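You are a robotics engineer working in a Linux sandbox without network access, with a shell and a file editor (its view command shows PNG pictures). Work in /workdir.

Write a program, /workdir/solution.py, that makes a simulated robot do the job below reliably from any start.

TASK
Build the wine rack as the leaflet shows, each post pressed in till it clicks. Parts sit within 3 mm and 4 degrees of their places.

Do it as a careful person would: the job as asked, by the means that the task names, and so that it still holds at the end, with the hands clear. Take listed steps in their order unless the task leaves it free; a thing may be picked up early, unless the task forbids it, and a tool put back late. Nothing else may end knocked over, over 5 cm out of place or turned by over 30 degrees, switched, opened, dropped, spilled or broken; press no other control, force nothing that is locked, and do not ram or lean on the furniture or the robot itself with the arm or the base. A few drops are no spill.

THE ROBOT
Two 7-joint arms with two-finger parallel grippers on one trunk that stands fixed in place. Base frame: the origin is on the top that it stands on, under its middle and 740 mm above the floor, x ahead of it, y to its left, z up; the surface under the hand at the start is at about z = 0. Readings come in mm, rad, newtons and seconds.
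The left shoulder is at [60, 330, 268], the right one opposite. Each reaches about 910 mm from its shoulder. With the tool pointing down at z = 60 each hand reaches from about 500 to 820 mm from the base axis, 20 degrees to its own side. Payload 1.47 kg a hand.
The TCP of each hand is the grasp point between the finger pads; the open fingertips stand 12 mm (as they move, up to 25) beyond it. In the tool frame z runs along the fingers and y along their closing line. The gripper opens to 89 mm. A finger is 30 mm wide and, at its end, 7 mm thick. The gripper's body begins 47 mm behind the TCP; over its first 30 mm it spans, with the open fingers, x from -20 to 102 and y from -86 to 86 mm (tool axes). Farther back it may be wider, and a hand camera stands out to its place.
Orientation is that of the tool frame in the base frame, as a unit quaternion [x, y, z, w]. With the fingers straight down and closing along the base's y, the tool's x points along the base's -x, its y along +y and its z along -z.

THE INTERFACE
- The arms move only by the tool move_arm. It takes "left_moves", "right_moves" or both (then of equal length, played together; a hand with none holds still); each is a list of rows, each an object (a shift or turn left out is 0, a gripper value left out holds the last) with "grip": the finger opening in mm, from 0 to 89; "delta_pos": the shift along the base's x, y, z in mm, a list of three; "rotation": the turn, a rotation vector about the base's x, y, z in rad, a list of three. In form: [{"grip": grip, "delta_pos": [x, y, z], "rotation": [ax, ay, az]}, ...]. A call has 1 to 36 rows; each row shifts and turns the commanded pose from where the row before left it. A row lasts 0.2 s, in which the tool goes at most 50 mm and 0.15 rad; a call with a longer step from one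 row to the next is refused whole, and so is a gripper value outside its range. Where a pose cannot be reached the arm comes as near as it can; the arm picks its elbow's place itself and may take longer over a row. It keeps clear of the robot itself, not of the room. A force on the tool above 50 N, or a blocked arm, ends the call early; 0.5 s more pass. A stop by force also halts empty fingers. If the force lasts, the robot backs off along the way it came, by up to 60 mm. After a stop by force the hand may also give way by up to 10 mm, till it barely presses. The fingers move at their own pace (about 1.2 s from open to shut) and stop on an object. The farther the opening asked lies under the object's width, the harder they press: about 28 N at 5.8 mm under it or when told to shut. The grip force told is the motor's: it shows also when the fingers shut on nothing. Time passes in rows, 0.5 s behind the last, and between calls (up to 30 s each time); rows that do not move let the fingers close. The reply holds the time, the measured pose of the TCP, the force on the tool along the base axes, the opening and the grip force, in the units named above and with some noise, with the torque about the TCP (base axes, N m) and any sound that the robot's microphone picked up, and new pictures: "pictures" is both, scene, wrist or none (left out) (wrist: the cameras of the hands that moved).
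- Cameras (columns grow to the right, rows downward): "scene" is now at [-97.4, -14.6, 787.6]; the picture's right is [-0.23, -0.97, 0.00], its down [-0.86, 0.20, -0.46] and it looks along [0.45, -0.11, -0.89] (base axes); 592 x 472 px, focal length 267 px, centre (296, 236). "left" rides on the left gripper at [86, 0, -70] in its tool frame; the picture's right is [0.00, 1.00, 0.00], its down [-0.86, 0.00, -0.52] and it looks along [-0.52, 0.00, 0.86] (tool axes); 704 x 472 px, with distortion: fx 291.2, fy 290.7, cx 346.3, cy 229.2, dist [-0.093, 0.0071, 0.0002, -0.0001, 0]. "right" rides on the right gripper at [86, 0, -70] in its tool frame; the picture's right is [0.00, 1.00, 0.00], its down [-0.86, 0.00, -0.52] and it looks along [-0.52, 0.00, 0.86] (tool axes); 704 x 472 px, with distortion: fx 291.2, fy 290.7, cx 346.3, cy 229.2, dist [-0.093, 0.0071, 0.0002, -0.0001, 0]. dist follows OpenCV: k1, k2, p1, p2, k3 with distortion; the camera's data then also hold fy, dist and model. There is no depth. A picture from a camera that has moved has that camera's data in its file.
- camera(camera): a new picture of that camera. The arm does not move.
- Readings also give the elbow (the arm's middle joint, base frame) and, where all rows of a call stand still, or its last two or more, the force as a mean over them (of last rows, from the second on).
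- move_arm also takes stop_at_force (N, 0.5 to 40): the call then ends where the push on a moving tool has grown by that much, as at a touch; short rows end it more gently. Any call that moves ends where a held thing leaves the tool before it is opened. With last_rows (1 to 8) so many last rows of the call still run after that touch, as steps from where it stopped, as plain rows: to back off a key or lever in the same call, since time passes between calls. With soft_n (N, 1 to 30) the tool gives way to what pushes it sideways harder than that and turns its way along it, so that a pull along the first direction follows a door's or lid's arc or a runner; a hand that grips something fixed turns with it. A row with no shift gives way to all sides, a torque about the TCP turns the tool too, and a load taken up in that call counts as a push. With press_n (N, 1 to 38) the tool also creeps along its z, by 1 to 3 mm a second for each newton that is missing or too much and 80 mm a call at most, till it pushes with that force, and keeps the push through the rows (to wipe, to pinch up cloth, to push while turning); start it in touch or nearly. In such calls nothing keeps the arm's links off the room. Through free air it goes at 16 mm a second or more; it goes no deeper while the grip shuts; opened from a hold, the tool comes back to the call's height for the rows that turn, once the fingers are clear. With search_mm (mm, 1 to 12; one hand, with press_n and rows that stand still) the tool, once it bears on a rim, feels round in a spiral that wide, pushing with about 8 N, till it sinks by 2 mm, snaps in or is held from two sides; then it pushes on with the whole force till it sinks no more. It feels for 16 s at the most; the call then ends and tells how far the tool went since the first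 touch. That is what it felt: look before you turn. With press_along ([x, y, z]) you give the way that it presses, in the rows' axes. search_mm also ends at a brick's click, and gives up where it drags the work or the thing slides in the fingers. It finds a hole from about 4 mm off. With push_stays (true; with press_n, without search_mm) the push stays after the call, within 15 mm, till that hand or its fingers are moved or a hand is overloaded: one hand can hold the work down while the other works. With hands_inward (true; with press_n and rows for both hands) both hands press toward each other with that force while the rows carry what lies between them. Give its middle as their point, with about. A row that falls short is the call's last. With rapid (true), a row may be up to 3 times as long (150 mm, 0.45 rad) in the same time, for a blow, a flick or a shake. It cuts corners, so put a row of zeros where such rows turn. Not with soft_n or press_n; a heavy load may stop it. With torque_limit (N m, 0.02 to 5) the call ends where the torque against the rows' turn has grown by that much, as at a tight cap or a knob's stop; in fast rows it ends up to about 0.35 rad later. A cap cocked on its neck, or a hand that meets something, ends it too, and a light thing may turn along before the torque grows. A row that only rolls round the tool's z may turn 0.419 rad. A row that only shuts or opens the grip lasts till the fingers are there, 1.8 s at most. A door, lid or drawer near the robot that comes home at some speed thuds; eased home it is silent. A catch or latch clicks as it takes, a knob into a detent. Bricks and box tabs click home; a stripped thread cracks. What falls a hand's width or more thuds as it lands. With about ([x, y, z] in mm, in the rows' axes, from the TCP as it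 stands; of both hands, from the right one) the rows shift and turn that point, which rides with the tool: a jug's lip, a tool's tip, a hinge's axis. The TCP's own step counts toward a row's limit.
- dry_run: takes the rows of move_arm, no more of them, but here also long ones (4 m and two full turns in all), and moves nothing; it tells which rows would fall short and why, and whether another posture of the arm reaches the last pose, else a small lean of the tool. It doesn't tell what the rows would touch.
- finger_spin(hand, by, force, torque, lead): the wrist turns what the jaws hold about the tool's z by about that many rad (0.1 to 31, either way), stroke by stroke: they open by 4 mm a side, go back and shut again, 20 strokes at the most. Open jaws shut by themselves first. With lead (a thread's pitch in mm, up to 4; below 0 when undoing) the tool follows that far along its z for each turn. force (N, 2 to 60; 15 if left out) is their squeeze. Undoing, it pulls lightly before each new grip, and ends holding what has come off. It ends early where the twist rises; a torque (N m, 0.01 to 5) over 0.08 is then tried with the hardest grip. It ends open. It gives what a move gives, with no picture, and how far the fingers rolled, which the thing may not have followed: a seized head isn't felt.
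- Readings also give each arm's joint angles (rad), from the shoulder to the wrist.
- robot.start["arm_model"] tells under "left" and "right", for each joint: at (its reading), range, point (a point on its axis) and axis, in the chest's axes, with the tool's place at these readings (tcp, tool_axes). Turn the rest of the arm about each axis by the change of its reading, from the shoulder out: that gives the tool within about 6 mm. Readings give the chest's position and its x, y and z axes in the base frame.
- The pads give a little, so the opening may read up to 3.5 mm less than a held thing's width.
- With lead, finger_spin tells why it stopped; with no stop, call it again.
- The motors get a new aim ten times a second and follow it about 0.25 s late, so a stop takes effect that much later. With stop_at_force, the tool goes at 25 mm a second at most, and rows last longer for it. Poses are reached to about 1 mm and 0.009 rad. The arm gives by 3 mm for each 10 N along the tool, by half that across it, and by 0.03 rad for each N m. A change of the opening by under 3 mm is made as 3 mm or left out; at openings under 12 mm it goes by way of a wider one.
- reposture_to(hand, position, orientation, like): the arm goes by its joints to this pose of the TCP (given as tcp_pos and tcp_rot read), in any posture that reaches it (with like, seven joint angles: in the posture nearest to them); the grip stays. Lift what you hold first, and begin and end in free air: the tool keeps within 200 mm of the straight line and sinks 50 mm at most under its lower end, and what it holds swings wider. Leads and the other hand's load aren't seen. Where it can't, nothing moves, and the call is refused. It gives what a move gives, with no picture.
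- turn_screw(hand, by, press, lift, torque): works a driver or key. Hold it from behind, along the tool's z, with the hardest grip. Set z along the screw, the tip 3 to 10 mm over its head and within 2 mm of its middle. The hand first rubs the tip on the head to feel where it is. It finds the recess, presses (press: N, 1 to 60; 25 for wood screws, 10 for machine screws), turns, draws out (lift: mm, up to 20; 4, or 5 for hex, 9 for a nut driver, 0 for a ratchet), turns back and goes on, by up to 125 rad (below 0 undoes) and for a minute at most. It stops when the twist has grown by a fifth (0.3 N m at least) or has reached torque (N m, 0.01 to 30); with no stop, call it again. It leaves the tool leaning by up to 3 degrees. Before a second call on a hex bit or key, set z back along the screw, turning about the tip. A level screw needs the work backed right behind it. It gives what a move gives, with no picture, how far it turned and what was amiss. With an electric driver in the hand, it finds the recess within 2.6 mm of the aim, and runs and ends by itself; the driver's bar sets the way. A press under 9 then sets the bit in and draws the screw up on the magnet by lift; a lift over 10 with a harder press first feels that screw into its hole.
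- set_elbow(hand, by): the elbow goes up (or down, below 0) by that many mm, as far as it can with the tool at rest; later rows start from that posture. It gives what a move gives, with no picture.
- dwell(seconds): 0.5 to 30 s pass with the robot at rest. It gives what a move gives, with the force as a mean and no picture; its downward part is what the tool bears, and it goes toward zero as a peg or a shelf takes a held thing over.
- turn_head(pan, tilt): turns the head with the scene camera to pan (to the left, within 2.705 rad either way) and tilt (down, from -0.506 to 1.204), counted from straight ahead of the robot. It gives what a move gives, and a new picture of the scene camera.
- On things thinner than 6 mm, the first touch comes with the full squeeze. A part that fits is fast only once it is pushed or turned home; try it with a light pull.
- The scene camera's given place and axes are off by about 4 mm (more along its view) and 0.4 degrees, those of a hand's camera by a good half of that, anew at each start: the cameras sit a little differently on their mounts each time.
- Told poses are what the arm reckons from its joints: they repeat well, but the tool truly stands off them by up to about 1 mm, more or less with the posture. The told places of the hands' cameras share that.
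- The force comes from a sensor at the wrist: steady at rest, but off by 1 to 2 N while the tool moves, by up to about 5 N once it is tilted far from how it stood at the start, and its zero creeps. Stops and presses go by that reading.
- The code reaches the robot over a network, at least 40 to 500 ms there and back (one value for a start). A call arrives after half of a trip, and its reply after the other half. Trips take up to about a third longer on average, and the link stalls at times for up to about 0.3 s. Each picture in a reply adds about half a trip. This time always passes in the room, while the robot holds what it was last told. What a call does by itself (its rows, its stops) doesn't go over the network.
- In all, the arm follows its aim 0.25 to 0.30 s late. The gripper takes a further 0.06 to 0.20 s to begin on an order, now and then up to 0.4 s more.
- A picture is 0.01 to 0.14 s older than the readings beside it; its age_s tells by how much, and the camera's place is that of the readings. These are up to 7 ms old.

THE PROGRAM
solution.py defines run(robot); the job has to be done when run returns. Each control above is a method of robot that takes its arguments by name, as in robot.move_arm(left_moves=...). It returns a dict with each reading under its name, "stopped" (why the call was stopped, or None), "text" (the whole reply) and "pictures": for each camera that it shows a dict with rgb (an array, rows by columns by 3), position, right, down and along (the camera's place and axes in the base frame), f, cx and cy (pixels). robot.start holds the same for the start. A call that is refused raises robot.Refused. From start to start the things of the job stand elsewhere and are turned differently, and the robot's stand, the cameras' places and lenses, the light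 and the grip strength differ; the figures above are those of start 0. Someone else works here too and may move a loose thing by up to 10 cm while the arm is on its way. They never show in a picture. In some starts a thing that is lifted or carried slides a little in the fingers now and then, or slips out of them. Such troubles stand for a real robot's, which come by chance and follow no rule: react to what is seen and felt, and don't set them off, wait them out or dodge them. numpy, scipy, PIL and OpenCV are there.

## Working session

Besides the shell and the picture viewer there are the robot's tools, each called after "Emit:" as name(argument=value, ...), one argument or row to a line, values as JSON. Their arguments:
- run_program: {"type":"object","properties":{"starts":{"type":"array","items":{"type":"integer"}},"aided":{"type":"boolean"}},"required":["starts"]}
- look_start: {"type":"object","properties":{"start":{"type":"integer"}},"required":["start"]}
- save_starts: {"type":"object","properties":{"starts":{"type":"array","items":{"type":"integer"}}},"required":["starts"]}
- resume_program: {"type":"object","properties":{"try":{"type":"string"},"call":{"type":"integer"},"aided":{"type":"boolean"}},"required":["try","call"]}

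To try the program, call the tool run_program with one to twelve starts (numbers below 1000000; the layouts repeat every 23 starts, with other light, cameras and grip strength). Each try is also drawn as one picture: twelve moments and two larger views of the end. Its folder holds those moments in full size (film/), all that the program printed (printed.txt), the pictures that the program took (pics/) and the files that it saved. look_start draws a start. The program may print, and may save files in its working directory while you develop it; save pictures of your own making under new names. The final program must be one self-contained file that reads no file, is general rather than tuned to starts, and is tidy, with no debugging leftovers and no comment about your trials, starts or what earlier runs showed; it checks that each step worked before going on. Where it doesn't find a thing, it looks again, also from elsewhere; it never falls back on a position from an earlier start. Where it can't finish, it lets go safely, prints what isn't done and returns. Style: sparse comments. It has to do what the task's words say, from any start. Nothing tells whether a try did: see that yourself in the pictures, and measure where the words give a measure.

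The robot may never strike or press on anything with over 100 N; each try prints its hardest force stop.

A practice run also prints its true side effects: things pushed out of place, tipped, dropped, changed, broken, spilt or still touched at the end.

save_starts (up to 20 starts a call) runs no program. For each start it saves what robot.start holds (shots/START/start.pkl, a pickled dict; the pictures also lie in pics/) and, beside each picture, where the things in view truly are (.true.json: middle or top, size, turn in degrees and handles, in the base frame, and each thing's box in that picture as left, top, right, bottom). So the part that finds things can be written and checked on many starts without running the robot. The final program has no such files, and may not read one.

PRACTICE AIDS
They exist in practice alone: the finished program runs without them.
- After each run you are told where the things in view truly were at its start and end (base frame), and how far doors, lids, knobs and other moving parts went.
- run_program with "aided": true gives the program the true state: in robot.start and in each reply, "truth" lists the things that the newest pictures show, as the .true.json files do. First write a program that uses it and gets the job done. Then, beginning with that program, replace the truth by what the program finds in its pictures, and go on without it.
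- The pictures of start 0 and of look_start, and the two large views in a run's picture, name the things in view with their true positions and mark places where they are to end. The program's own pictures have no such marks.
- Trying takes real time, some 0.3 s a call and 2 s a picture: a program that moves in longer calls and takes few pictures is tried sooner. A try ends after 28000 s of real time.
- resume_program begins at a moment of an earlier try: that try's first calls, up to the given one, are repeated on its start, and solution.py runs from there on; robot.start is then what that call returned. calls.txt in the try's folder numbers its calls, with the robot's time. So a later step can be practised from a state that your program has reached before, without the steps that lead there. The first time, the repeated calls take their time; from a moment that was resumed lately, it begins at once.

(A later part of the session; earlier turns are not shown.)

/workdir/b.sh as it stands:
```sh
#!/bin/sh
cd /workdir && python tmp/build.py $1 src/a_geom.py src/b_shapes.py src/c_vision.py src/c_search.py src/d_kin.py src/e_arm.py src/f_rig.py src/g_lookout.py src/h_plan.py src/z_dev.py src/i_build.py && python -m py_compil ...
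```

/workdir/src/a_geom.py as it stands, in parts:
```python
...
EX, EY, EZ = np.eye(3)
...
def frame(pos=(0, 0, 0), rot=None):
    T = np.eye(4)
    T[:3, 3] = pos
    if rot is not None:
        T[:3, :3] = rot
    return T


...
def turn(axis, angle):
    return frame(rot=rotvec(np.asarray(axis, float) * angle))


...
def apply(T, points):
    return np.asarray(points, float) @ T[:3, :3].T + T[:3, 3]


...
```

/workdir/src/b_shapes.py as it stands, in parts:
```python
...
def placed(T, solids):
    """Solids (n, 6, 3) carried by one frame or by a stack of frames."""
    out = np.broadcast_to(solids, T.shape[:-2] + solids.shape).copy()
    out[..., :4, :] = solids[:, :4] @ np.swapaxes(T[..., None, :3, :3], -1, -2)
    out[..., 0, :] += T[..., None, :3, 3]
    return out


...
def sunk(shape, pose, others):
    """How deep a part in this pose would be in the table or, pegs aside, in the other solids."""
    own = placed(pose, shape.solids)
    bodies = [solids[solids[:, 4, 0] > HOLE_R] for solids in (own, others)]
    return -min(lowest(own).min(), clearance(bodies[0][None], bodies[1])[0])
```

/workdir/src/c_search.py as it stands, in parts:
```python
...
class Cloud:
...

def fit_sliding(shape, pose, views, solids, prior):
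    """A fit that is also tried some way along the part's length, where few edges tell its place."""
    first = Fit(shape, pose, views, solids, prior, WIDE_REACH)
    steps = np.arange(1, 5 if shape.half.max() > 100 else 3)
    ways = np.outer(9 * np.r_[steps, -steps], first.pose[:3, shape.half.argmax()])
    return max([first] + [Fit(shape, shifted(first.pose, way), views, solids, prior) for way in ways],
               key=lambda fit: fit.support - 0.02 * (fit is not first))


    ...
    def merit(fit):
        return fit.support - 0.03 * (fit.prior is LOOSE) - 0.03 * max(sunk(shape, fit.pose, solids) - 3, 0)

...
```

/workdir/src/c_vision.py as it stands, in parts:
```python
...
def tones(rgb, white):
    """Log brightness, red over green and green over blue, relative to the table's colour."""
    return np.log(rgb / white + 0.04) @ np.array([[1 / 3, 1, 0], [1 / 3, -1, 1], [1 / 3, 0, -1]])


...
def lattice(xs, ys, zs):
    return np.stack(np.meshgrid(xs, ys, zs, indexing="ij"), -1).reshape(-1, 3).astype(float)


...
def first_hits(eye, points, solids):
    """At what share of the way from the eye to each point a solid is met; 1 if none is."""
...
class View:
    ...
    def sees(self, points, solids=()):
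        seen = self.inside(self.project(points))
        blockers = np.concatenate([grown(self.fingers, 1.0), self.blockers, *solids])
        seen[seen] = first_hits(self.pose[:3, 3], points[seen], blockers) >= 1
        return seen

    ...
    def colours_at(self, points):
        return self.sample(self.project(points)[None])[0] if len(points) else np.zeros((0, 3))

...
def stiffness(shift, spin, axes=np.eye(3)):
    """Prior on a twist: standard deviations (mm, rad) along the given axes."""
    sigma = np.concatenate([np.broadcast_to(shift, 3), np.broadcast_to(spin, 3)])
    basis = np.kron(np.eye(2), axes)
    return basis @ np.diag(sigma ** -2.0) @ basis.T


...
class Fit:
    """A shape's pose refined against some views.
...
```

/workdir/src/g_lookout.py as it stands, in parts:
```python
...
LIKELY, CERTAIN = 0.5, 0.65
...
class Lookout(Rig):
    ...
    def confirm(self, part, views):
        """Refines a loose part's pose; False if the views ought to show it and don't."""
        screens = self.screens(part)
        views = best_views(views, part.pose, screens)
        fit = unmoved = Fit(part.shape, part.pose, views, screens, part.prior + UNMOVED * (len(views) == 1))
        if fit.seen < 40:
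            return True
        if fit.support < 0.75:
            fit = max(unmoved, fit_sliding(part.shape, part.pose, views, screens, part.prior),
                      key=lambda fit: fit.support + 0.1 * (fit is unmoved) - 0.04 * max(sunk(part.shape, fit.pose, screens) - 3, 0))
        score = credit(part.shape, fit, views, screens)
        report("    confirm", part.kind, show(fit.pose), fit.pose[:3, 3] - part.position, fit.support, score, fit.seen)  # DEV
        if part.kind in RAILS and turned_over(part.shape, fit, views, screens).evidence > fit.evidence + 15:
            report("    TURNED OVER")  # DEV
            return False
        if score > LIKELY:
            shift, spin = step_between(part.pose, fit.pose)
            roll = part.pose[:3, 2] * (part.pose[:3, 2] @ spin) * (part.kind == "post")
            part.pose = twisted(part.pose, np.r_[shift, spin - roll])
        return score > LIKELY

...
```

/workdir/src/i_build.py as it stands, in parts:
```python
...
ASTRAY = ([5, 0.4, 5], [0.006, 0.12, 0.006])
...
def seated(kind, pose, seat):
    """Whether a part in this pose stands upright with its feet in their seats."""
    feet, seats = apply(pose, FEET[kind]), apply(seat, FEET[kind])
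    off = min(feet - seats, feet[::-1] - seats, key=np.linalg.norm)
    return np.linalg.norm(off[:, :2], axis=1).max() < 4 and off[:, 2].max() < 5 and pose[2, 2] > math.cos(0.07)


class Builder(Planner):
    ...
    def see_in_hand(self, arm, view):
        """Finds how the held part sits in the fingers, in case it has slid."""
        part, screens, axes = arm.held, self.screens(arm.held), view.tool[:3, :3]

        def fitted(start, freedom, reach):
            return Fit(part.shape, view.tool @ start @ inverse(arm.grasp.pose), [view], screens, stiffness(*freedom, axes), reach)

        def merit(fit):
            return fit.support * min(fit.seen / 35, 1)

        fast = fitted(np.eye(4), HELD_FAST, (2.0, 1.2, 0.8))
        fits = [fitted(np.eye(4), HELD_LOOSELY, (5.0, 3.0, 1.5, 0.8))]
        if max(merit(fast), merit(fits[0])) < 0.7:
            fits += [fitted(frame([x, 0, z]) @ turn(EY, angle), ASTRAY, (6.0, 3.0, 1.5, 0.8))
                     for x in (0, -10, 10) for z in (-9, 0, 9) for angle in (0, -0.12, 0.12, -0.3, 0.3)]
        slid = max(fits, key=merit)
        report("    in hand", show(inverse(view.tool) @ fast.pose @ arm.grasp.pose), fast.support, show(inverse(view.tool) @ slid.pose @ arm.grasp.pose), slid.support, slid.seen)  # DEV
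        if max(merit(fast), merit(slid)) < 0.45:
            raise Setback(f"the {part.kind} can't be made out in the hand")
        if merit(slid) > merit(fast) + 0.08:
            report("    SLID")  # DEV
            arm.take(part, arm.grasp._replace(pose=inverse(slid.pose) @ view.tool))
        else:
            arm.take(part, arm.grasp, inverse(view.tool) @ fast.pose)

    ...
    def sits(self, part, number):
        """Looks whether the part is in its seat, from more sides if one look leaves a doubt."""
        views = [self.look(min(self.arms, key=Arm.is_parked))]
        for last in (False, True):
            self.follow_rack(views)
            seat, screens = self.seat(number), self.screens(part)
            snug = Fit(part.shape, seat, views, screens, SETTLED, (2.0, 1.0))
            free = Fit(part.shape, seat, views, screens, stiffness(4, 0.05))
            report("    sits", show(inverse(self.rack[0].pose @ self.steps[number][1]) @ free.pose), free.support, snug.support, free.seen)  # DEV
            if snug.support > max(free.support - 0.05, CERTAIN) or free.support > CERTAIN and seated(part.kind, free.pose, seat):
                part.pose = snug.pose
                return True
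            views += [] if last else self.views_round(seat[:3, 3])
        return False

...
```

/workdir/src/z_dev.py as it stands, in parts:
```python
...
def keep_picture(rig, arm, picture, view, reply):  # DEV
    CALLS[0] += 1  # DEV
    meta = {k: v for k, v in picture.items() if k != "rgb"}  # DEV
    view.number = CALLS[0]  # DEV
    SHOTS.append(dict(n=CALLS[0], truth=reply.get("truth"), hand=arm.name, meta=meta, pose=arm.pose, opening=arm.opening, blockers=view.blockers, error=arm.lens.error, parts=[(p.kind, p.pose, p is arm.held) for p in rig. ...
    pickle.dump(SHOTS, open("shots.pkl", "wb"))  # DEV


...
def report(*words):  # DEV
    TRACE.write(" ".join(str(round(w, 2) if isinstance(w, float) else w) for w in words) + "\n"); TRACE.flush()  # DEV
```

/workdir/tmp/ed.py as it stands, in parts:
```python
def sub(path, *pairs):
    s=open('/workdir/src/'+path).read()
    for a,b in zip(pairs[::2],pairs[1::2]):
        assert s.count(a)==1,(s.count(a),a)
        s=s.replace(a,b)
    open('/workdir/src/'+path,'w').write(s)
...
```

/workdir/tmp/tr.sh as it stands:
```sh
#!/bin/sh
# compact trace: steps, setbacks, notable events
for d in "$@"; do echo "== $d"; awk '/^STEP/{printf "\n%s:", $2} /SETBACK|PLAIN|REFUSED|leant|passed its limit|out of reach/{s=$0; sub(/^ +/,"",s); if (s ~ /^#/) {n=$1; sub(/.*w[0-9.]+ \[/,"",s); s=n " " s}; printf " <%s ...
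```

```bash
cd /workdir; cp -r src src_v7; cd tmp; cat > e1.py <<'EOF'
from ed import *
sub('c_search.py',
'''def fit_sliding(shape, pose, views, solids, prior):
''','''def slid_by(shape, pose, views, solids):
    """How far along its length a top bar lies from this pose, by where the views show red. Its edges hardly tell."""
    if shape.colour != "red":
        return 0
    spots, slides = apply(pose, lattice(np.arange(-190, 191, 2), [0], [7])), np.arange(-110, 111, 2)
    misses = np.abs(slides) / 20
    for view in views:
        eye, seen = view.pose[:3, 3], spots[view.sees(spots, [solids])]
        red = tones(view.colours_at(seen), view.white) @ [0, 1, -1] > 0.4
        covered = np.array([first_hits(eye, 2 * seen - eye, placed(pose @ frame(slide * EX), shape.solids)) < 1 for slide in slides])
        misses += (covered & ~red).sum(1) + (red & ~covered).sum(1) / 2
    slide = slides[misses.argmin()]
    report("      red", slide, misses.min(), misses[slides == 0])  # DEV
    return slide if abs(slide) > 5 else 0


def fit_sliding(shape, pose, views, solids, prior):
''',
'''    ways = np.outer(9 * np.r_[steps, -steps], first.pose[:3, shape.half.argmax()])
''','''    slides = {*(9 * steps), *(-9 * steps), slid_by(shape, first.pose, views, solids)} - {0}
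    ways = np.outer(sorted(slides), first.pose[:3, shape.half.argmax()])
''')
sub('g_lookout.py',
'''        if fit.support < 0.75:
            fit = max(unmoved, fit_sliding(part.shape, part.pose, views, screens, part.prior),
                      key=lambda fit: fit.support + 0.1 * (fit is unmoved) - 0.04 * max(sunk(part.shape, fit.pose, screens) - 3, 0))
''','''        bonus = 0 if slid_by(part.shape, fit.pose, views, screens) else 0.1
        if fit.support < 0.75 or not bonus:
            fit = max(unmoved, fit_sliding(part.shape, part.pose, views, screens, part.prior),
                      key=lambda fit: fit.support + bonus * (fit is unmoved) - 0.04 * max(sunk(part.shape, fit.pose, screens) - 3, 0))
''')
sub('i_build.py',
'''        def fitted(start, freedom, reach):
            return Fit(part.shape, view.tool @ start @ inverse(arm.grasp.pose), [view], screens, stiffness(*freedom, axes), reach)
''','''        def fitted(start, freedom, reach, along=0):
            pose = view.tool @ start @ inverse(arm.grasp.pose) @ frame(along * EX)
            return Fit(part.shape, pose, [view], screens, stiffness(*freedom, axes), reach)
''',
'''        if max(merit(fast), merit(fits[0])) < 0.7:
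            fits += [fitted(frame([x, 0, z]) @ turn(EY, angle), ASTRAY, (6.0, 3.0, 1.5, 0.8))
                     for x in (0, -10, 10) for z in (-9, 0, 9) for angle in (0, -0.12, 0.12, -0.3, 0.3)]
''','''        slide = slid_by(part.shape, fits[0].pose, [view], screens)
        if slide or max(merit(fast), merit(fits[0])) < 0.7:
            fits += [fitted(frame([x, 0, z]) @ turn(EY, angle), ASTRAY, (6.0, 3.0, 1.5, 0.8), along) for along in {0, slide}
                     for x in (0, -10, 10) for z in (-9, 0, 9) for angle in (0, -0.12, 0.12, -0.3, 0.3)]
''',
'''        if merit(slid) > merit(fast) + 0.08:
''','''        if merit(slid) > merit(fast) + 0.08 * (not slide):
''',
'''            if snug.support > max(free.support - 0.05, CERTAIN) or free.support > CERTAIN and seated(part.kind, free.pose, seat):
                part.pose = snug.pose
''','''            fits = snug.support > max(free.support - 0.05, CERTAIN) or free.support > CERTAIN and seated(part.kind, free.pose, seat)
            if fits and not slid_by(part.shape, seat, views, screens):
                part.pose = snug.pose
''')
sub('z_dev.py','error=arm.lens.error, parts','error=arm.lens.error, white=arm.lens.white, grasp=arm.grasp.pose if arm.held else None, parts')
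EOF
python e1.py && cd .. && ./b.sh && grep -n "def take" -A12 src/e_arm.py
```

```text
2249 solution.py
50:    def take(self, part, grasp, in_hand=None):
51-        self.held, self.grasp, self.in_hand = part, grasp, inverse(grasp.pose) if in_hand is None else in_hand
52-        part.pose = self.pose @ self.in_hand
53-
54-    def landed(self, goal):
55-        """Keeps track of the commanded pose, round which the tool lands with a little scatter."""
56-        shift, spin = gap_between(self.pose, goal)
57-        self.landings = self.landings + 1 if shift < 2 and spin < 0.02 else 1
58-        self.aim = twisted(goal, np.concatenate(step_between(goal, self.pose)) / min(self.landings, 6))
59-
60-    def give(self, force):
61-        """The twist by which the arm yields to a force on the tool."""
62-        J = self.kin.jacobian(self.q)[1]
```

Emit:
run_program(
  starts=[159,167,168,169,170,171,172,174,175,176,177,178],
)

```text
start 159: the program ran to its end; ended at 656 s after 462 calls; force stops 0; side effects: none; picture: runs/032_start159/film.png
truly, at the start (base frame, mm): wine rack base middle [390.0, -133.0, 18.0], turned 66.0 degrees; neck rail middle [350.0, 55.0, 18.0], turned 0.0 degrees; bottle rail middle [515.0, -453.0, 18.0], turned 94.0 degrees; neck rail middle [126.0, 64.0, 18.0], turned 80.0 degrees; bottle rail middle [285.0, -415.0, 18.0], turned -15.0 degrees; neck rail middle [358.0, 171.0, 18.0], turned 1.0 degrees; bottle rail middle [327.0, -660.0, 18.0], turned 9.0 degrees; top bar middle [368.0, 110.0, 16.0], turned 77.0 degrees; top bar middle [343.0, -575.0, 20.0], turned -90.0 degrees; rack post middle [245.0, 235.0, 51.0], turned -90.0 degrees; rack post middle [310.0, 235.0, 51.0], turned -90.0 degrees; rack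 post middle [245.0, -515.0, 51.0], turned -90.0 degrees; rack post middle [310.0, -515.0, 51.0], turned -90.0 degrees; rack post middle [375.0, 235.0, 51.0], turned -90.0 degrees; rack post middle [440.0, 235.0, 51.0], turned -90.0 degrees; rack post middle [375.0, -515.0, 51.0], turned -90.0 degrees
truly, at the end (base frame, mm): wine rack base middle [390.0, -133.0, 18.0], turned 66.0 degrees; neck rail middle [450.0, -158.0, 40.0], turned -114.0 degrees; bottle rail middle [331.0, -106.0, 40.0], turned -114.0 degrees; neck rail middle [450.0, -158.0, 142.0], turned 66.0 degrees; bottle rail middle [331.0, -105.0, 142.0], turned 66.0 degrees; neck rail middle [450.0, -158.0, 244.0], turned 66.0 degrees; bottle rail middle [331.0, -105.0, 244.0], turned 66.0 degrees; top bar middle [434.0, -30.0, 264.0], turned 66.0 degrees; top bar middle [346.0, -233.0, 264.0], turned -114.0 degrees; rack post middle [406.0, -259.0, 91.0], turned -142.0 degrees; rack post middle [375.0, -5.0, 91.0], turned -124.0 degrees; rack post middle [375.0, -5.0, 193.0], turned 11.0 degrees; rack post middle [494.0, -57.0, 193.0], turned -27.0 degrees; rack post middle [287.0, -207.0, 91.0], turned -117.0 degrees; rack post middle [494.0, -58.0, 91.0], turned -95.0 degrees; rack post middle [287.0, -206.0, 193.0], turned -39.0 degrees
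The wine rack is built.

start 167: the program ran to its end; ended at 620 s after 435 calls; force stops 0; side effects: none; picture: runs/032_start167/film.png
truly, at the start (base frame, mm): wine rack base middle [471.0, 110.0, 18.0], turned 179.0 degrees; neck rail middle [331.0, 245.0, 18.0], turned 6.0 degrees; bottle rail middle [382.0, -90.0, 18.0], turned 164.0 degrees; neck rail middle [306.0, 337.0, 18.0], turned -164.0 degrees; bottle rail middle [356.0, -176.0, 18.0], turned 178.0 degrees; neck rail middle [551.0, 350.0, 18.0], turned 62.0 degrees; bottle rail middle [314.0, -251.0, 18.0], turned -3.0 degrees; top bar middle [381.0, 575.0, 16.0], turned 107.0 degrees; top bar middle [324.0, -459.0, 18.0], turned -28.0 degrees; rack post middle [245.0, 435.0, 51.0], turned -90.0 degrees; rack post middle [310.0, 435.0, 51.0], turned -90.0 degrees; rack post middle [245.0, -315.0, 51.0], turned -90.0 degrees; rack post middle [310.0, -315.0, 51.0], turned -90.0 degrees; rack post middle [375.0, 435.0, 51.0], turned -90.0 degrees; rack post middle [440.0, 435.0, 51.0], turned -90.0 degrees; rack post middle [375.0, -315.0, 51.0], turned -90.0 degrees
truly, at the end (base frame, mm): wine rack base middle [471.0, 110.0, 18.0], turned 179.0 degrees; neck rail middle [470.0, 45.0, 40.0], turned -1.0 degrees; bottle rail middle [472.0, 175.0, 40.0], turned 179.0 degrees; neck rail middle [470.0, 45.0, 142.0], turned 179.0 degrees; bottle rail middle [473.0, 175.0, 142.0], turned 179.0 degrees; neck rail middle [470.0, 45.0, 244.0], turned -1.0 degrees; bottle rail middle [473.0, 175.0, 244.0], turned -1.0 degrees; top bar middle [361.0, 112.0, 264.0], turned -1.0 degrees; top bar middle [582.0, 108.0, 264.0], turned -1.0 degrees; rack post middle [583.0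, 173.0, 193.0], turned -110.0 degrees; rack post middle [363.0, 177.0, 193.0], turned -129.0 degrees; rack post middle [582.0, 173.0, 91.0], turned -22.0 degrees; rack post middle [360.0, 47.0, 193.0], turned -61.0 degrees; rack post middle [580.0, 43.0, 193.0], turned -143.0 degrees; rack post middle [580.0, 43.0, 91.0], turned -129.0 degrees; rack post middle [362.0, 177.0, 91.0], turned -52.0 degrees
The wine rack is built.

start 168: the program ran to its end; ended at 637 s after 468 calls; force stops 0; side effects: none; picture: runs/032_start168/film.png
truly, at the start (base frame, mm): wine rack base middle [206.0, -84.0, 18.0], turned 67.0 degrees; neck rail middle [414.0, -1.0, 18.0], turned 93.0 degrees; bottle rail middle [483.0, 37.0, 18.0], turned -81.0 degrees; neck rail middle [221.0, 174.0, 18.0], turned 180.0 degrees; bottle rail middle [340.0, -285.0, 18.0], turned -8.0 degrees; neck rail middle [471.0, 263.0, 18.0], turned 12.0 degrees; bottle rail middle [416.0, -356.0, 18.0], turned 179.0 degrees; top bar middle [401.0, 495.0, 16.0], turned 70.0 degrees; top bar middle [343.0, -475.0, 20.0], turned -90.0 degrees; rack post middle [245.0, 335.0, 51.0], turned -90.0 degrees; rack post middle [310.0, 335.0, 51.0], turned -90.0 degrees; rack post middle [245.0, -415.0, 51.0], turned -90.0 degrees; rack post middle [310.0, -415.0, 51.0], turned -90.0 degrees; rack post middle [375.0, 335.0, 51.0], turned -90.0 degrees; rack post middle [440.0, 335.0, 51.0], turned -90.0 degrees; rack post middle [375.0, -415.0, 51.0], turned -90.0 degrees
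truly, at the end (base frame, mm): wine rack base middle [206.0, -91.0, 18.0], turned 67.0 degrees; neck rail middle [266.0, -117.0, 142.0], turned 67.0 degrees; bottle rail middle [147.0, -66.0, 142.0], turned -113.0 degrees; neck rail middle [266.0, -117.0, 40.0], turned 67.0 degrees; bottle rail middle [147.0, -66.0, 40.0], turned 67.0 degrees; neck rail middle [266.0, -117.0, 244.0], turned -113.0 degrees; bottle rail middle [146.0, -66.0, 244.0], turned -113.0 degrees; top bar middle [163.0, -192.0, 264.0], turned 67.0 degrees; top bar middle [249.0, 9.0, 264.0], turned 67.0 degrees; rack post middle [310.0, -16.0, 193.0], turned -137.0 degrees; rack post middle [103.0, -167.0, 193.0], turned -64.0 degrees; rack post middle [190.0, 35.0, 193.0], turned -42.0 degrees; rack post middle [190.0, 35.0, 91.0], turned 9.0 degrees; rack post middle [222.0, -218.0, 193.0], turned -137.0 degrees; rack post middle [222.0, -218.0, 91.0], turned -166.0 degrees; rack post middle [309.0, -16.0, 91.0], turned -80.0 degrees
The wine rack is built.

start 169: the program ran to its end; ended at 618 s after 436 calls; force stops 0; side effects: none; picture: runs/032_start169/film.png
truly, at the start (base frame, mm): wine rack base middle [296.0, 175.0, 18.0], turned 175.0 degrees; neck rail middle [317.0, 336.0, 18.0], turned 11.0 degrees; bottle rail middle [351.0, -12.0, 18.0], turned 15.0 degrees; neck rail middle [245.0, 411.0, 18.0], turned -7.0 degrees; bottle rail middle [120.0, -83.0, 18.0], turned 73.0 degrees; neck rail middle [297.0, 472.0, 18.0], turned -1.0 degrees; bottle rail middle [354.0, -116.0, 18.0], turned 11.0 degrees; top bar middle [343.0, 595.0, 20.0], turned -90.0 degrees; top bar middle [323.0, -341.0, 16.0], turned 104.0 degrees; rack post middle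 [245.0, 535.0, 51.0], turned -90.0 degrees; rack post middle [310.0, 535.0, 51.0], turned -90.0 degrees; rack post middle [245.0, -215.0, 51.0], turned -90.0 degrees; rack post middle [310.0, -215.0, 51.0], turned -90.0 degrees; rack post middle [375.0, 535.0, 51.0], turned -90.0 degrees; rack post middle [440.0, 535.0, 51.0], turned -90.0 degrees; rack post middle [375.0, -215.0, 51.0], turned -90.0 degrees
truly, at the end (base frame, mm): wine rack base middle [296.0, 175.0, 18.0], turned 175.0 degrees; neck rail middle [302.0, 240.0, 40.0], turned -5.0 degrees; bottle rail middle [291.0, 110.0, 40.0], turned -5.0 degrees; neck rail middle [302.0, 240.0, 142.0], turned -5.0 degrees; bottle rail middle [292.0, 110.0, 142.0], turned 175.0 degrees; neck rail middle [302.0, 240.0, 244.0], turned -5.0 degrees; bottle rail middle [291.0, 110.0, 244.0], turned -5.0 degrees; top bar middle [406.0, 166.0, 264.0], turned 175.0 degrees; top bar middle [187.0, 185.0, 264.0], turned 175.0 degrees; rack post middle [401.0, 101.0, 91.0], turned 174.0 degrees; rack post middle [193.0, 250.0, 91.0], turned -96.0 degrees; rack post middle [412.0, 231.0, 91.0], turned -30.0 degrees; rack post middle [182.0, 120.0, 193.0], turned -68.0 degrees; rack post middle [182.0, 120.0, 91.0], turned -175.0 degrees; rack post middle [412.0, 231.0, 193.0], turned -113.0 degrees; rack post middle [193.0, 250.0, 193.0], turned -129.0 degrees
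The wine rack is built.

start 170: the program ran to its end; ended at 667 s after 456 calls; force stops 0; side effects: none; picture: runs/032_start170/film.png
truly, at the start (base frame, mm): wine rack base middle [257.0, -35.0, 18.0], turned -134.0 degrees; neck rail middle [267.0, 163.0, 18.0], turned -5.0 degrees; bottle rail middle [305.0, -238.0, 18.0], turned -4.0 degrees; neck rail middle [350.0, 212.0, 18.0], turned 0.0 degrees; bottle rail middle [353.0, -305.0, 18.0], turned 0.0 degrees; neck rail middle [315.0, 262.0, 18.0], turned -3.0 degrees; bottle rail middle [389.0, -361.0, 18.0], turned 0.0 degrees; top bar middle [602.0, 269.0, 16.0], turned 30.0 degrees; top bar middle [371.0, -581.0, 16.0], turned -50.0 degrees; rack post middle [245.0, 335.0, 51.0], turned -90.0 degrees; rack post middle [310.0, 335.0, 51.0], turned -90.0 degrees; rack post middle [245.0, -415.0, 51.0], turned -90.0 degrees; rack post middle [310.0, -415.0, 51.0], turned -90.0 degrees; rack post middle [375.0, 335.0, 51.0], turned -90.0 degrees; rack post middle [440.0, 335.0, 51.0], turned -90.0 degrees; rack post middle [375.0, -415.0, 51.0], turned -90.0 degrees
truly, at the end (base frame, mm): wine rack base middle [257.0, -35.0, 18.0], turned -134.0 degrees; neck rail middle [303.0, -81.0, 40.0], turned -134.0 degrees; bottle rail middle [210.0, 10.0, 142.0], turned 46.0 degrees; neck rail middle [303.0, -80.0, 142.0], turned 46.0 degrees; bottle rail middle [210.0, 10.0, 40.0], turned 46.0 degrees; neck rail middle [303.0, -80.0, 244.0], turned 46.0 degrees; bottle rail middle [210.0, 10.0, 244.0], turned 46.0 degrees; top bar middle [180.0, -115.0, 264.0], turned 46.0 degrees; top bar middle [332.0, 45.0, 264.0], turned -134.0 degrees; rack post middle [379.0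, -1.0, 193.0], turned -131.0 degrees; rack post middle [227.0, -160.0, 193.0], turned 138.0 degrees; rack post middle [286.0, 89.0, 193.0], turned 5.0 degrees; rack post middle [379.0, -1.0, 91.0], turned 0.0 degrees; rack post middle [286.0, 89.0, 91.0], turned -126.0 degrees; rack post middle [133.0, -69.0, 193.0], turned -154.0 degrees; rack post middle [134.0, -70.0, 91.0], turned 16.0 degrees
The wine rack is built.

start 171: the program ran to its end; ended at 623 s after 455 calls; force stops 0; side effects: none; picture: runs/032_start171/film.png
truly, at the start (base frame, mm): wine rack base middle [389.0, 255.0, 18.0], turned -3.0 degrees; neck rail middle [436.0, 404.0, 18.0], turned -177.0 degrees; bottle rail middle [319.0, -94.0, 18.0], turned -4.0 degrees; neck rail middle [190.0, 85.0, 18.0], turned 91.0 degrees; bottle rail middle [300.0, -142.0, 18.0], turned 0.0 degrees; bottle rail middle [319.0, -197.0, 18.0], turned 1.0 degrees; top bar middle [322.0, 629.0, 18.0], turned -27.0 degrees; top bar middle [292.0, -325.0, 20.0], turned -90.0 degrees; rack post middle [260.0, 485.0, 51.0], turned -90.0 degrees; rack post middle [195.0, -265.0, 51.0], turned -90.0 degrees; rack post middle [260.0, -265.0, 51.0], turned -90.0 degrees; rack post middle [325.0, 485.0, 51.0], turned -90.0 degrees; rack post middle [390.0, 485.0, 51.0], turned -90.0 degrees; rack post middle [325.0, -265.0, 51.0], turned -90.0 degrees; rack post middle [390.0, -265.0, 51.0], turned -90.0 degrees; leaflet middle [569.0, -231.0, 133.0], turned -92.0 degrees
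truly, at the end (base frame, mm): wine rack base middle [388.0, 255.0, 18.0], turned -3.0 degrees; neck rail middle [384.0, 189.0, 142.0], turned 177.0 degrees; bottle rail middle [392.0, 319.0, 142.0], turned -3.0 degrees; neck rail middle [385.0, 190.0, 40.0], turned -3.0 degrees; bottle rail middle [392.0, 319.0, 40.0], turned 177.0 degrees; neck rail middle [384.0, 190.0, 244.0], turned 177.0 degrees; bottle rail middle [392.0, 319.0, 244.0], turned -3.0 degrees; top bar middle [278.0, 260.0, 264.0], turned -3.0 degrees; top bar middle [498.0, 249.0, 264.0], turned -4.0 degrees; rack post middle [502.0, 313.0, 193.0], turned -144.0 degrees; rack post middle [494.0, 183.0, 193.0], turned -27.0 degrees; rack post middle [282.0, 325.0, 193.0], turned -89.0 degrees; rack post middle [282.0, 326.0, 91.0], turned -69.0 degrees; rack post middle [494.0, 183.0, 91.0], turned -123.0 degrees; rack post middle [502.0, 313.0, 91.0], turned -124.0 degrees; rack post middle [275.0, 196.0, 91.0], turned -50.0 degrees
The wine rack is built.

start 172: the program ran to its end; ended at 603 s after 459 calls; force stops 0; side effects: none; picture: runs/032_start172/film.png
truly, at the start (base frame, mm): wine rack base middle [405.0, 136.0, 18.0], turned 92.0 degrees; neck rail middle [292.0, 316.0, 18.0], turned -176.0 degrees; bottle rail middle [248.0, 13.0, 18.0], turned -91.0 degrees; neck rail middle [288.0, 397.0, 18.0], turned -9.0 degrees; bottle rail middle [134.0, -99.0, 18.0], turned 110.0 degrees; neck rail middle [315.0, 466.0, 18.0], turned -2.0 degrees; bottle rail middle [502.0, -281.0, 18.0], turned -85.0 degrees; top bar middle [354.0, 693.0, 16.0], turned 91.0 degrees; top bar middle [306.0, -364.0, 16.0], turned 100.0 degrees; rack post middle [245.0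, 535.0, 51.0], turned -90.0 degrees; rack post middle [310.0, 535.0, 51.0], turned -90.0 degrees; rack post middle [245.0, -215.0, 51.0], turned -90.0 degrees; rack post middle [310.0, -215.0, 51.0], turned -90.0 degrees; rack post middle [375.0, 535.0, 51.0], turned -90.0 degrees; rack post middle [440.0, 535.0, 51.0], turned -90.0 degrees; rack post middle [375.0, -215.0, 51.0], turned -90.0 degrees
truly, at the end (base frame, mm): wine rack base middle [405.0, 136.0, 18.0], turned 92.0 degrees; neck rail middle [470.0, 139.0, 142.0], turned 92.0 degrees; bottle rail middle [340.0, 134.0, 40.0], turned -88.0 degrees; neck rail middle [470.0, 139.0, 40.0], turned -88.0 degrees; bottle rail middle [340.0, 134.0, 142.0], turned 92.0 degrees; neck rail middle [470.0, 139.0, 244.0], turned -88.0 degrees; bottle rail middle [340.0, 134.0, 244.0], turned -88.0 degrees; top bar middle [409.0, 27.0, 264.0], turned 92.0 degrees; top bar middle [401.0, 247.0, 264.0], turned -88.0 degrees; rack post middle [336.0, 244.0, 91.0], turned -158.0 degrees; rack post middle [344.0, 24.0, 91.0], turned -43.0 degrees; rack post middle [337.0, 244.0, 193.0], turned -43.0 degrees; rack post middle [474.0, 29.0, 193.0], turned -154.0 degrees; rack post middle [344.0, 24.0, 193.0], turned 180.0 degrees; rack post middle [467.0, 249.0, 193.0], turned -46.0 degrees; rack post middle [474.0, 29.0, 91.0], turned -60.0 degrees
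The wine rack is built.

start 174: the program ran to its end; ended at 786 s after 558 calls; force stops 0; side effects: none; picture: runs/032_start174/film.png
truly, at the start (base frame, mm): wine rack base middle [426.0, -10.0, 18.0], turned 84.0 degrees; neck rail middle [240.0, 445.0, 18.0], turned 36.0 degrees; bottle rail middle [343.0, -215.0, 18.0], turned -12.0 degrees; neck rail middle [439.0, 223.0, 18.0], turned 152.0 degrees; bottle rail middle [332.0, -298.0, 18.0], turned 4.0 degrees; neck rail middle [194.0, 32.0, 18.0], turned -50.0 degrees; bottle rail middle [357.0, -353.0, 18.0], turned -5.0 degrees; top bar middle [454.0, 464.0, 16.0], turned -112.0 degrees; top bar middle [327.0, -570.0, 11.0], turned 121.0 degrees; rack post middle [245.0, 335.0, 51.0], turned -90.0 degrees; rack post middle [310.0, 335.0, 51.0], turned -90.0 degrees; rack post middle [245.0, -415.0, 51.0], turned -90.0 degrees; rack post middle [310.0, -415.0, 51.0], turned -90.0 degrees; rack post middle [375.0, 335.0, 51.0], turned -90.0 degrees; rack post middle [440.0, 335.0, 51.0], turned -90.0 degrees; rack post middle [375.0, -415.0, 51.0], turned -90.0 degrees
truly, at the end (base frame, mm): wine rack base middle [426.0, -10.0, 18.0], turned 84.0 degrees; neck rail middle [491.0, -17.0, 142.0], turned 84.0 degrees; bottle rail middle [361.0, -4.0, 40.0], turned 84.0 degrees; neck rail middle [491.0, -17.0, 40.0], turned 84.0 degrees; bottle rail middle [361.0, -4.0, 142.0], turned 84.0 degrees; neck rail middle [491.0, -18.0, 244.0], turned -96.0 degrees; bottle rail middle [362.0, -4.0, 244.0], turned 84.0 degrees; top bar middle [438.0, 99.0, 264.0], turned 84.0 degrees; top bar middle [415.0, -120.0, 264.0], turned 84.0 degrees; rack post middle [373.0,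 105.0, 193.0], turned -135.0 degrees; rack post middle [373.0, 106.0, 91.0], turned -136.0 degrees; rack post middle [502.0, 92.0, 193.0], turned -127.0 degrees; rack post middle [350.0, -114.0, 193.0], turned -33.0 degrees; rack post middle [479.0, -126.0, 91.0], turned -129.0 degrees; rack post middle [502.0, 92.0, 91.0], turned -95.0 degrees; rack post middle [479.0, -127.0, 193.0], turned -78.0 degrees
The wine rack is built.

start 175: the program ran to its end; ended at 708 s after 536 calls; force stops 0; side effects: none; picture: runs/032_start175/film.png
truly, at the start (base frame, mm): wine rack base middle [339.0, 108.0, 18.0], turned -87.0 degrees; neck rail middle [138.0, 80.0, 18.0], turned -95.0 degrees; bottle rail middle [335.0, -65.0, 18.0], turned 1.0 degrees; neck rail middle [269.0, 344.0, 18.0], turned 23.0 degrees; bottle rail middle [520.0, -190.0, 18.0], turned 89.0 degrees; neck rail middle [341.0, 640.0, 18.0], turned 4.0 degrees; bottle rail middle [88.0, -168.0, 18.0], turned -153.0 degrees; top bar middle [343.0, 545.0, 20.0], turned -90.0 degrees; top bar middle [360.0, -435.0, 16.0], turned 48.0 degrees; rack post middle [245.0, 485.0, 51.0], turned -90.0 degrees; rack post middle [310.0, 485.0, 51.0], turned -90.0 degrees; rack post middle [245.0, -265.0, 51.0], turned -90.0 degrees; rack post middle [310.0, -265.0, 51.0], turned -90.0 degrees; rack post middle [375.0, 485.0, 51.0], turned -90.0 degrees; rack post middle [440.0, 485.0, 51.0], turned -90.0 degrees; rack post middle [375.0, -265.0, 51.0], turned -90.0 degrees
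truly, at the end (base frame, mm): wine rack base middle [339.0, 108.0, 18.0], turned -87.0 degrees; neck rail middle [403.0, 111.0, 40.0], turned -87.0 degrees; bottle rail middle [274.0, 104.0, 40.0], turned 93.0 degrees; neck rail middle [403.0, 111.0, 142.0], turned 94.0 degrees; bottle rail middle [274.0, 105.0, 142.0], turned 94.0 degrees; neck rail middle [404.0, 111.0, 244.0], turned -86.0 degrees; bottle rail middle [274.0, 105.0, 244.0], turned -86.0 degrees; top bar middle [345.0, -2.0, 264.0], turned 93.0 degrees; top bar middle [331.0, 218.0, 264.0], turned -87.0 degrees; rack post middle [267.0, 214.0, 193.0], turned -147.0 degrees; rack post middle [410.0, 1.0, 193.0], turned 139.0 degrees; rack post middle [267.0, 214.0, 91.0], turned 1.0 degrees; rack post middle [397.0, 221.0, 91.0], turned -56.0 degrees; rack post middle [396.0, 221.0, 193.0], turned -134.0 degrees; rack post middle [281.0, -5.0, 193.0], turned -174.0 degrees; rack post middle [280.0, -6.0, 91.0], turned -46.0 degrees
The wine rack is built.

start 176: the program ran to its end; ended at 763 s after 559 calls; force stops 0; side effects: none; picture: runs/032_start176/film.png
truly, at the start (base frame, mm): wine rack base middle [347.0, 173.0, 18.0], turned 96.0 degrees; neck rail middle [145.0, 117.0, 18.0], turned -84.0 degrees; bottle rail middle [277.0, -52.0, 18.0], turned 3.0 degrees; neck rail middle [346.0, 375.0, 18.0], turned 1.0 degrees; bottle rail middle [253.0, -418.0, 18.0], turned -174.0 degrees; neck rail middle [279.0, 417.0, 18.0], turned 0.0 degrees; bottle rail middle [308.0, -149.0, 18.0], turned 178.0 degrees; top bar middle [385.0, 564.0, 20.0], turned 81.0 degrees; top bar middle [292.0, -325.0, 20.0], turned -90.0 degrees; rack post middle [195.0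, 485.0, 51.0], turned -90.0 degrees; rack post middle [260.0, 485.0, 51.0], turned -90.0 degrees; rack post middle [195.0, -265.0, 51.0], turned -90.0 degrees; rack post middle [260.0, -265.0, 51.0], turned -90.0 degrees; rack post middle [325.0, 485.0, 51.0], turned -90.0 degrees; rack post middle [390.0, 485.0, 51.0], turned -90.0 degrees; rack post middle [325.0, -265.0, 51.0], turned -90.0 degrees
truly, at the end (base frame, mm): wine rack base middle [346.0, 173.0, 18.0], turned 96.0 degrees; neck rail middle [411.0, 180.0, 40.0], turned -84.0 degrees; bottle rail middle [282.0, 167.0, 40.0], turned -84.0 degrees; neck rail middle [411.0, 181.0, 142.0], turned -84.0 degrees; bottle rail middle [281.0, 167.0, 142.0], turned -84.0 degrees; neck rail middle [411.0, 181.0, 244.0], turned -84.0 degrees; bottle rail middle [282.0, 168.0, 244.0], turned -84.0 degrees; top bar middle [358.0, 65.0, 264.0], turned -84.0 degrees; top bar middle [334.0, 283.0, 264.0], turned -85.0 degrees; rack post middle [293.0, 58.0, 193.0], turned 180.0 degrees; rack post middle [270.0, 277.0, 193.0], turned -23.0 degrees; rack post middle [422.0, 71.0, 193.0], turned -12.0 degrees; rack post middle [422.0, 71.0, 91.0], turned -137.0 degrees; rack post middle [293.0, 57.0, 91.0], turned -163.0 degrees; rack post middle [270.0, 276.0, 91.0], turned -38.0 degrees; rack post middle [399.0, 290.0, 193.0], turned -29.0 degrees
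The wine rack is built.

start 177: the program ran to its end; ended at 619 s after 442 calls; force stops 0; side effects: none; picture: runs/032_start177/film.png
truly, at the start (base frame, mm): wine rack base middle [347.0, 60.0, 18.0], turned 110.0 degrees; neck rail middle [348.0, 256.0, 18.0], turned 1.0 degrees; bottle rail middle [350.0, -135.0, 18.0], turned 0.0 degrees; neck rail middle [398.0, 311.0, 18.0], turned -3.0 degrees; bottle rail middle [167.0, -190.0, 18.0], turned 0.0 degrees; neck rail middle [347.0, 368.0, 18.0], turned -6.0 degrees; bottle rail middle [327.0, -255.0, 18.0], turned -1.0 degrees; top bar middle [326.0, 588.0, 16.0], turned 82.0 degrees; top bar middle [314.0, -462.0, 16.0], turned -78.0 degrees; rack post middle [245.0, 435.0, 51.0], turned -90.0 degrees; rack post middle [310.0, 435.0, 51.0], turned -90.0 degrees; rack post middle [245.0, -315.0, 51.0], turned -90.0 degrees; rack post middle [310.0, -315.0, 51.0], turned -90.0 degrees; rack post middle [375.0, 435.0, 51.0], turned -90.0 degrees; rack post middle [440.0, 435.0, 51.0], turned -90.0 degrees; rack post middle [375.0, -315.0, 51.0], turned -90.0 degrees
truly, at the end (base frame, mm): wine rack base middle [347.0, 60.0, 18.0], turned 110.0 degrees; neck rail middle [408.0, 81.0, 40.0], turned -71.0 degrees; bottle rail middle [286.0, 38.0, 40.0], turned -71.0 degrees; neck rail middle [408.0, 81.0, 142.0], turned 109.0 degrees; bottle rail middle [286.0, 38.0, 142.0], turned -70.0 degrees; neck rail middle [408.0, 81.0, 244.0], turned -71.0 degrees; bottle rail middle [286.0, 38.0, 244.0], turned 110.0 degrees; top bar middle [383.0, -44.0, 264.0], turned -71.0 degrees; top bar middle [310.0, 163.0, 264.0], turned 109.0 degrees; rack post middle [249.0, 142.0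, 193.0], turned -170.0 degrees; rack post middle [249.0, 142.0, 91.0], turned -153.0 degrees; rack post middle [445.0, -23.0, 193.0], turned -36.0 degrees; rack post middle [372.0, 185.0, 91.0], turned -38.0 degrees; rack post middle [323.0, -66.0, 193.0], turned -134.0 degrees; rack post middle [371.0, 185.0, 193.0], turned -135.0 degrees; rack post middle [322.0, -65.0, 91.0], turned -42.0 degrees
The wine rack is built.

start 178: the program ran to its end; ended at 786 s after 484 calls; force stops 0; side effects: none; picture: runs/032_start178/film.png
truly, at the start (base frame, mm): wine rack base middle [290.0, 167.0, 18.0], turned -76.0 degrees; neck rail middle [356.0, 354.0, 18.0], turned 2.0 degrees; bottle rail middle [572.0, 206.0, 18.0], turned 142.0 degrees; neck rail middle [299.0, 459.0, 18.0], turned 1.0 degrees; bottle rail middle [382.0, -89.0, 18.0], turned 11.0 degrees; neck rail middle [324.0, 660.0, 18.0], turned 6.0 degrees; bottle rail middle [390.0, -361.0, 18.0], turned -23.0 degrees; top bar middle [358.0, 416.0, 16.0], turned 92.0 degrees; top bar middle [92.0, -107.0, 16.0], turned 174.0 degrees; rack post middle [245.0, 535.0, 51.0], turned -90.0 degrees; rack post middle [310.0, 535.0, 51.0], turned -90.0 degrees; rack post middle [245.0, -215.0, 51.0], turned -90.0 degrees; rack post middle [310.0, -215.0, 51.0], turned -90.0 degrees; rack post middle [375.0, 535.0, 51.0], turned -90.0 degrees; rack post middle [440.0, 535.0, 51.0], turned -90.0 degrees; rack post middle [375.0, -215.0, 51.0], turned -90.0 degrees
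truly, at the end (base frame, mm): wine rack base middle [290.0, 167.0, 18.0], turned -77.0 degrees; neck rail middle [353.0, 182.0, 40.0], turned -76.0 degrees; bottle rail middle [226.0, 152.0, 40.0], turned 103.0 degrees; neck rail middle [353.0, 182.0, 142.0], turned 104.0 degrees; bottle rail middle [226.0, 152.0, 142.0], turned 103.0 degrees; neck rail middle [353.0, 182.0, 244.0], turned -76.0 degrees; bottle rail middle [226.0, 153.0, 244.0], turned 104.0 degrees; top bar middle [315.0, 61.0, 264.0], turned 103.0 degrees; top bar middle [263.0, 274.0, 264.0], turned -77.0 degrees; rack post middle [327.0, 289.0, 91.0], turned -128.0 degrees; rack post middle [252.0, 45.0, 91.0], turned -174.0 degrees; rack post middle [201.0, 259.0, 193.0], turned 32.0 degrees; rack post middle [327.0, 289.0, 193.0], turned -24.0 degrees; rack post middle [379.0, 75.0, 91.0], turned -59.0 degrees; rack post middle [201.0, 259.0, 91.0], turned -153.0 degrees; rack post middle [252.0, 45.0, 193.0], turned -100.0 degrees
The wine rack is built.
```

```bash
cd /workdir; sh tmp/tr.sh $(cd runs; ls -d 032_*) | sed -E 's/ \| [0-9]+: [lr]( thumb)*//g' | cut -c1-600; cat runs/032_*/trace.txt | grep '^      red' | awk '{print $2}' | sort -n | uniq -c | tr '\n' ';'; echo; awk '/STEP 15/{f=1} f' runs/032_start159/trace.txt | grep -v '^   #' | grep -E 'STEP|red|confirm|in hand|sits|SET' | cut -c1-170 | head -30
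```

```text
== 032_start159
 search rack(3,1,-0.1°) search rack(-2,-2,0.0°) <SETBACK the neck rail slipped out of the right hand>
== 032_start167
 <#213 "left hand out of reach, approached as far as the arm can: row 3 > <search [-0.43 -1.01  0.84 -0.92 -0.2  -0.22] [ 0.4 -0.3  0.5] [] ["lef> search search
== 032_start168
 <SETBACK a neck rail is not where it was> search rack(0,-7,-0.2°) search search
== 032_start169
 rack(-1,-3,-0.3°) search search search
== 032_start170

== 032_start171
 search <SETBACK a post is not where it was> search
== 032_start172
 <SETBACK a neck rail is not where it was> search
== 032_start174
 <PLAIN neck rail> search search search search
== 032_start175
 search search <PLAIN bottle rail>
== 032_start176
 <PLAIN bottle rail> <SETBACK a top bar is not where it was> search search <SETBACK the top bar didn't go in> | 16: thumb thumb
== 032_start177
 search search search
== 032_start178
 search search search <SETBACK the neck rail slipped out of the left hand> search search
      2 -40;      2 -28;      2 -26;      3 -24;      2 -22;      3 -20;      3 -18;      1 -14;      1 -8;      1 -6;      4 -4;     25 -2;    327 0;     53 2;      6 4;      2 6;      1 10;      1 14;      1 16;      1 22;      2 26;      2 40;      4 42;
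STEP 15 top bar call 376
      red 0 0.5 [0.5]
    confirm top bar [ 340.72 -573.08   19.22    0.08   -1.11    0.64] [ 1.72  0.04 -0.03] 0.98 0.98 83.0
      red 0 0.0 [0.]
    confirm top bar [ 341.38 -573.45   19.22    0.06   -0.53    0.66] [ 0.66 -0.37 -0.  ] 0.89 0.89 88.0
      red 0 0.5 [0.5]
    in hand [ 0.59 -0.59 -0.06 -0.06  0.   -0.01] 0.86 [ 0.7  -0.65 -0.89 -0.05 -0.45 -0.11] 0.91 77.0
      red 0 0.0 [0.]
    in hand [ 0.17 -0.73 -0.07  0.07  0.01 -0.02] 0.73 [ 0.35 -0.77 -1.44 -0.01 -0.24 -0.13] 0.84 76.0
      red 0 0.0 [0.]
    in hand [-0.11 -0.01  0.04  0.03 -0.   -0.  ] 0.85 [-0.09  0.01  0.25  0.03 -0.13 -0.  ] 0.84 76.0
    sits [-4.49  0.22  1.35 -0.29 -1.61  0.11] 0.94 0.92 88.0
      red 0 0.0 [0.]
STEP 16 top bar call 417
      red 16 1.8 [12.]
      red 14 1.7 [9.5]
    confirm top bar [365.39 109.94  14.66 166.97   0.65   2.1 ] [-13.77   8.25   4.47] 0.97 0.97 94.0
      red 0 0.0 [0.]
    confirm top bar [366.79 109.2   14.74 166.98   0.08   2.1 ] [ 1.39 -0.74  0.08] 0.94 0.94 88.0
      red 0 0.0 [0.]
    in hand [ 0.2   1.02 -0.06 -0.1   0.02  0.02] 0.84 [ 0.23  1.04 -0.93 -0.09 -0.33  0.18] 0.89 77.0
      red 0 0.0 [0.]
    in hand [ 0.16  0.8  -0.03  0.04 -0.01  0.02] 0.67 [ 0.28  0.9  -1.81 -0.   -1.48  0.15] 0.82 70.0
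      red 0 0.0 [0.]
    in hand [-0.06  0.07 -0.   -0.01  0.01  0.  ] 0.81 [-0.11  0.14  0.28 -0.06  0.64  0.02] 0.83 70.0
    sits [-3.5  -0.15  1.69 -0.35 -1.26  0.04] 0.93 0.92 88.0
      red 0 0.0 [0.]
```

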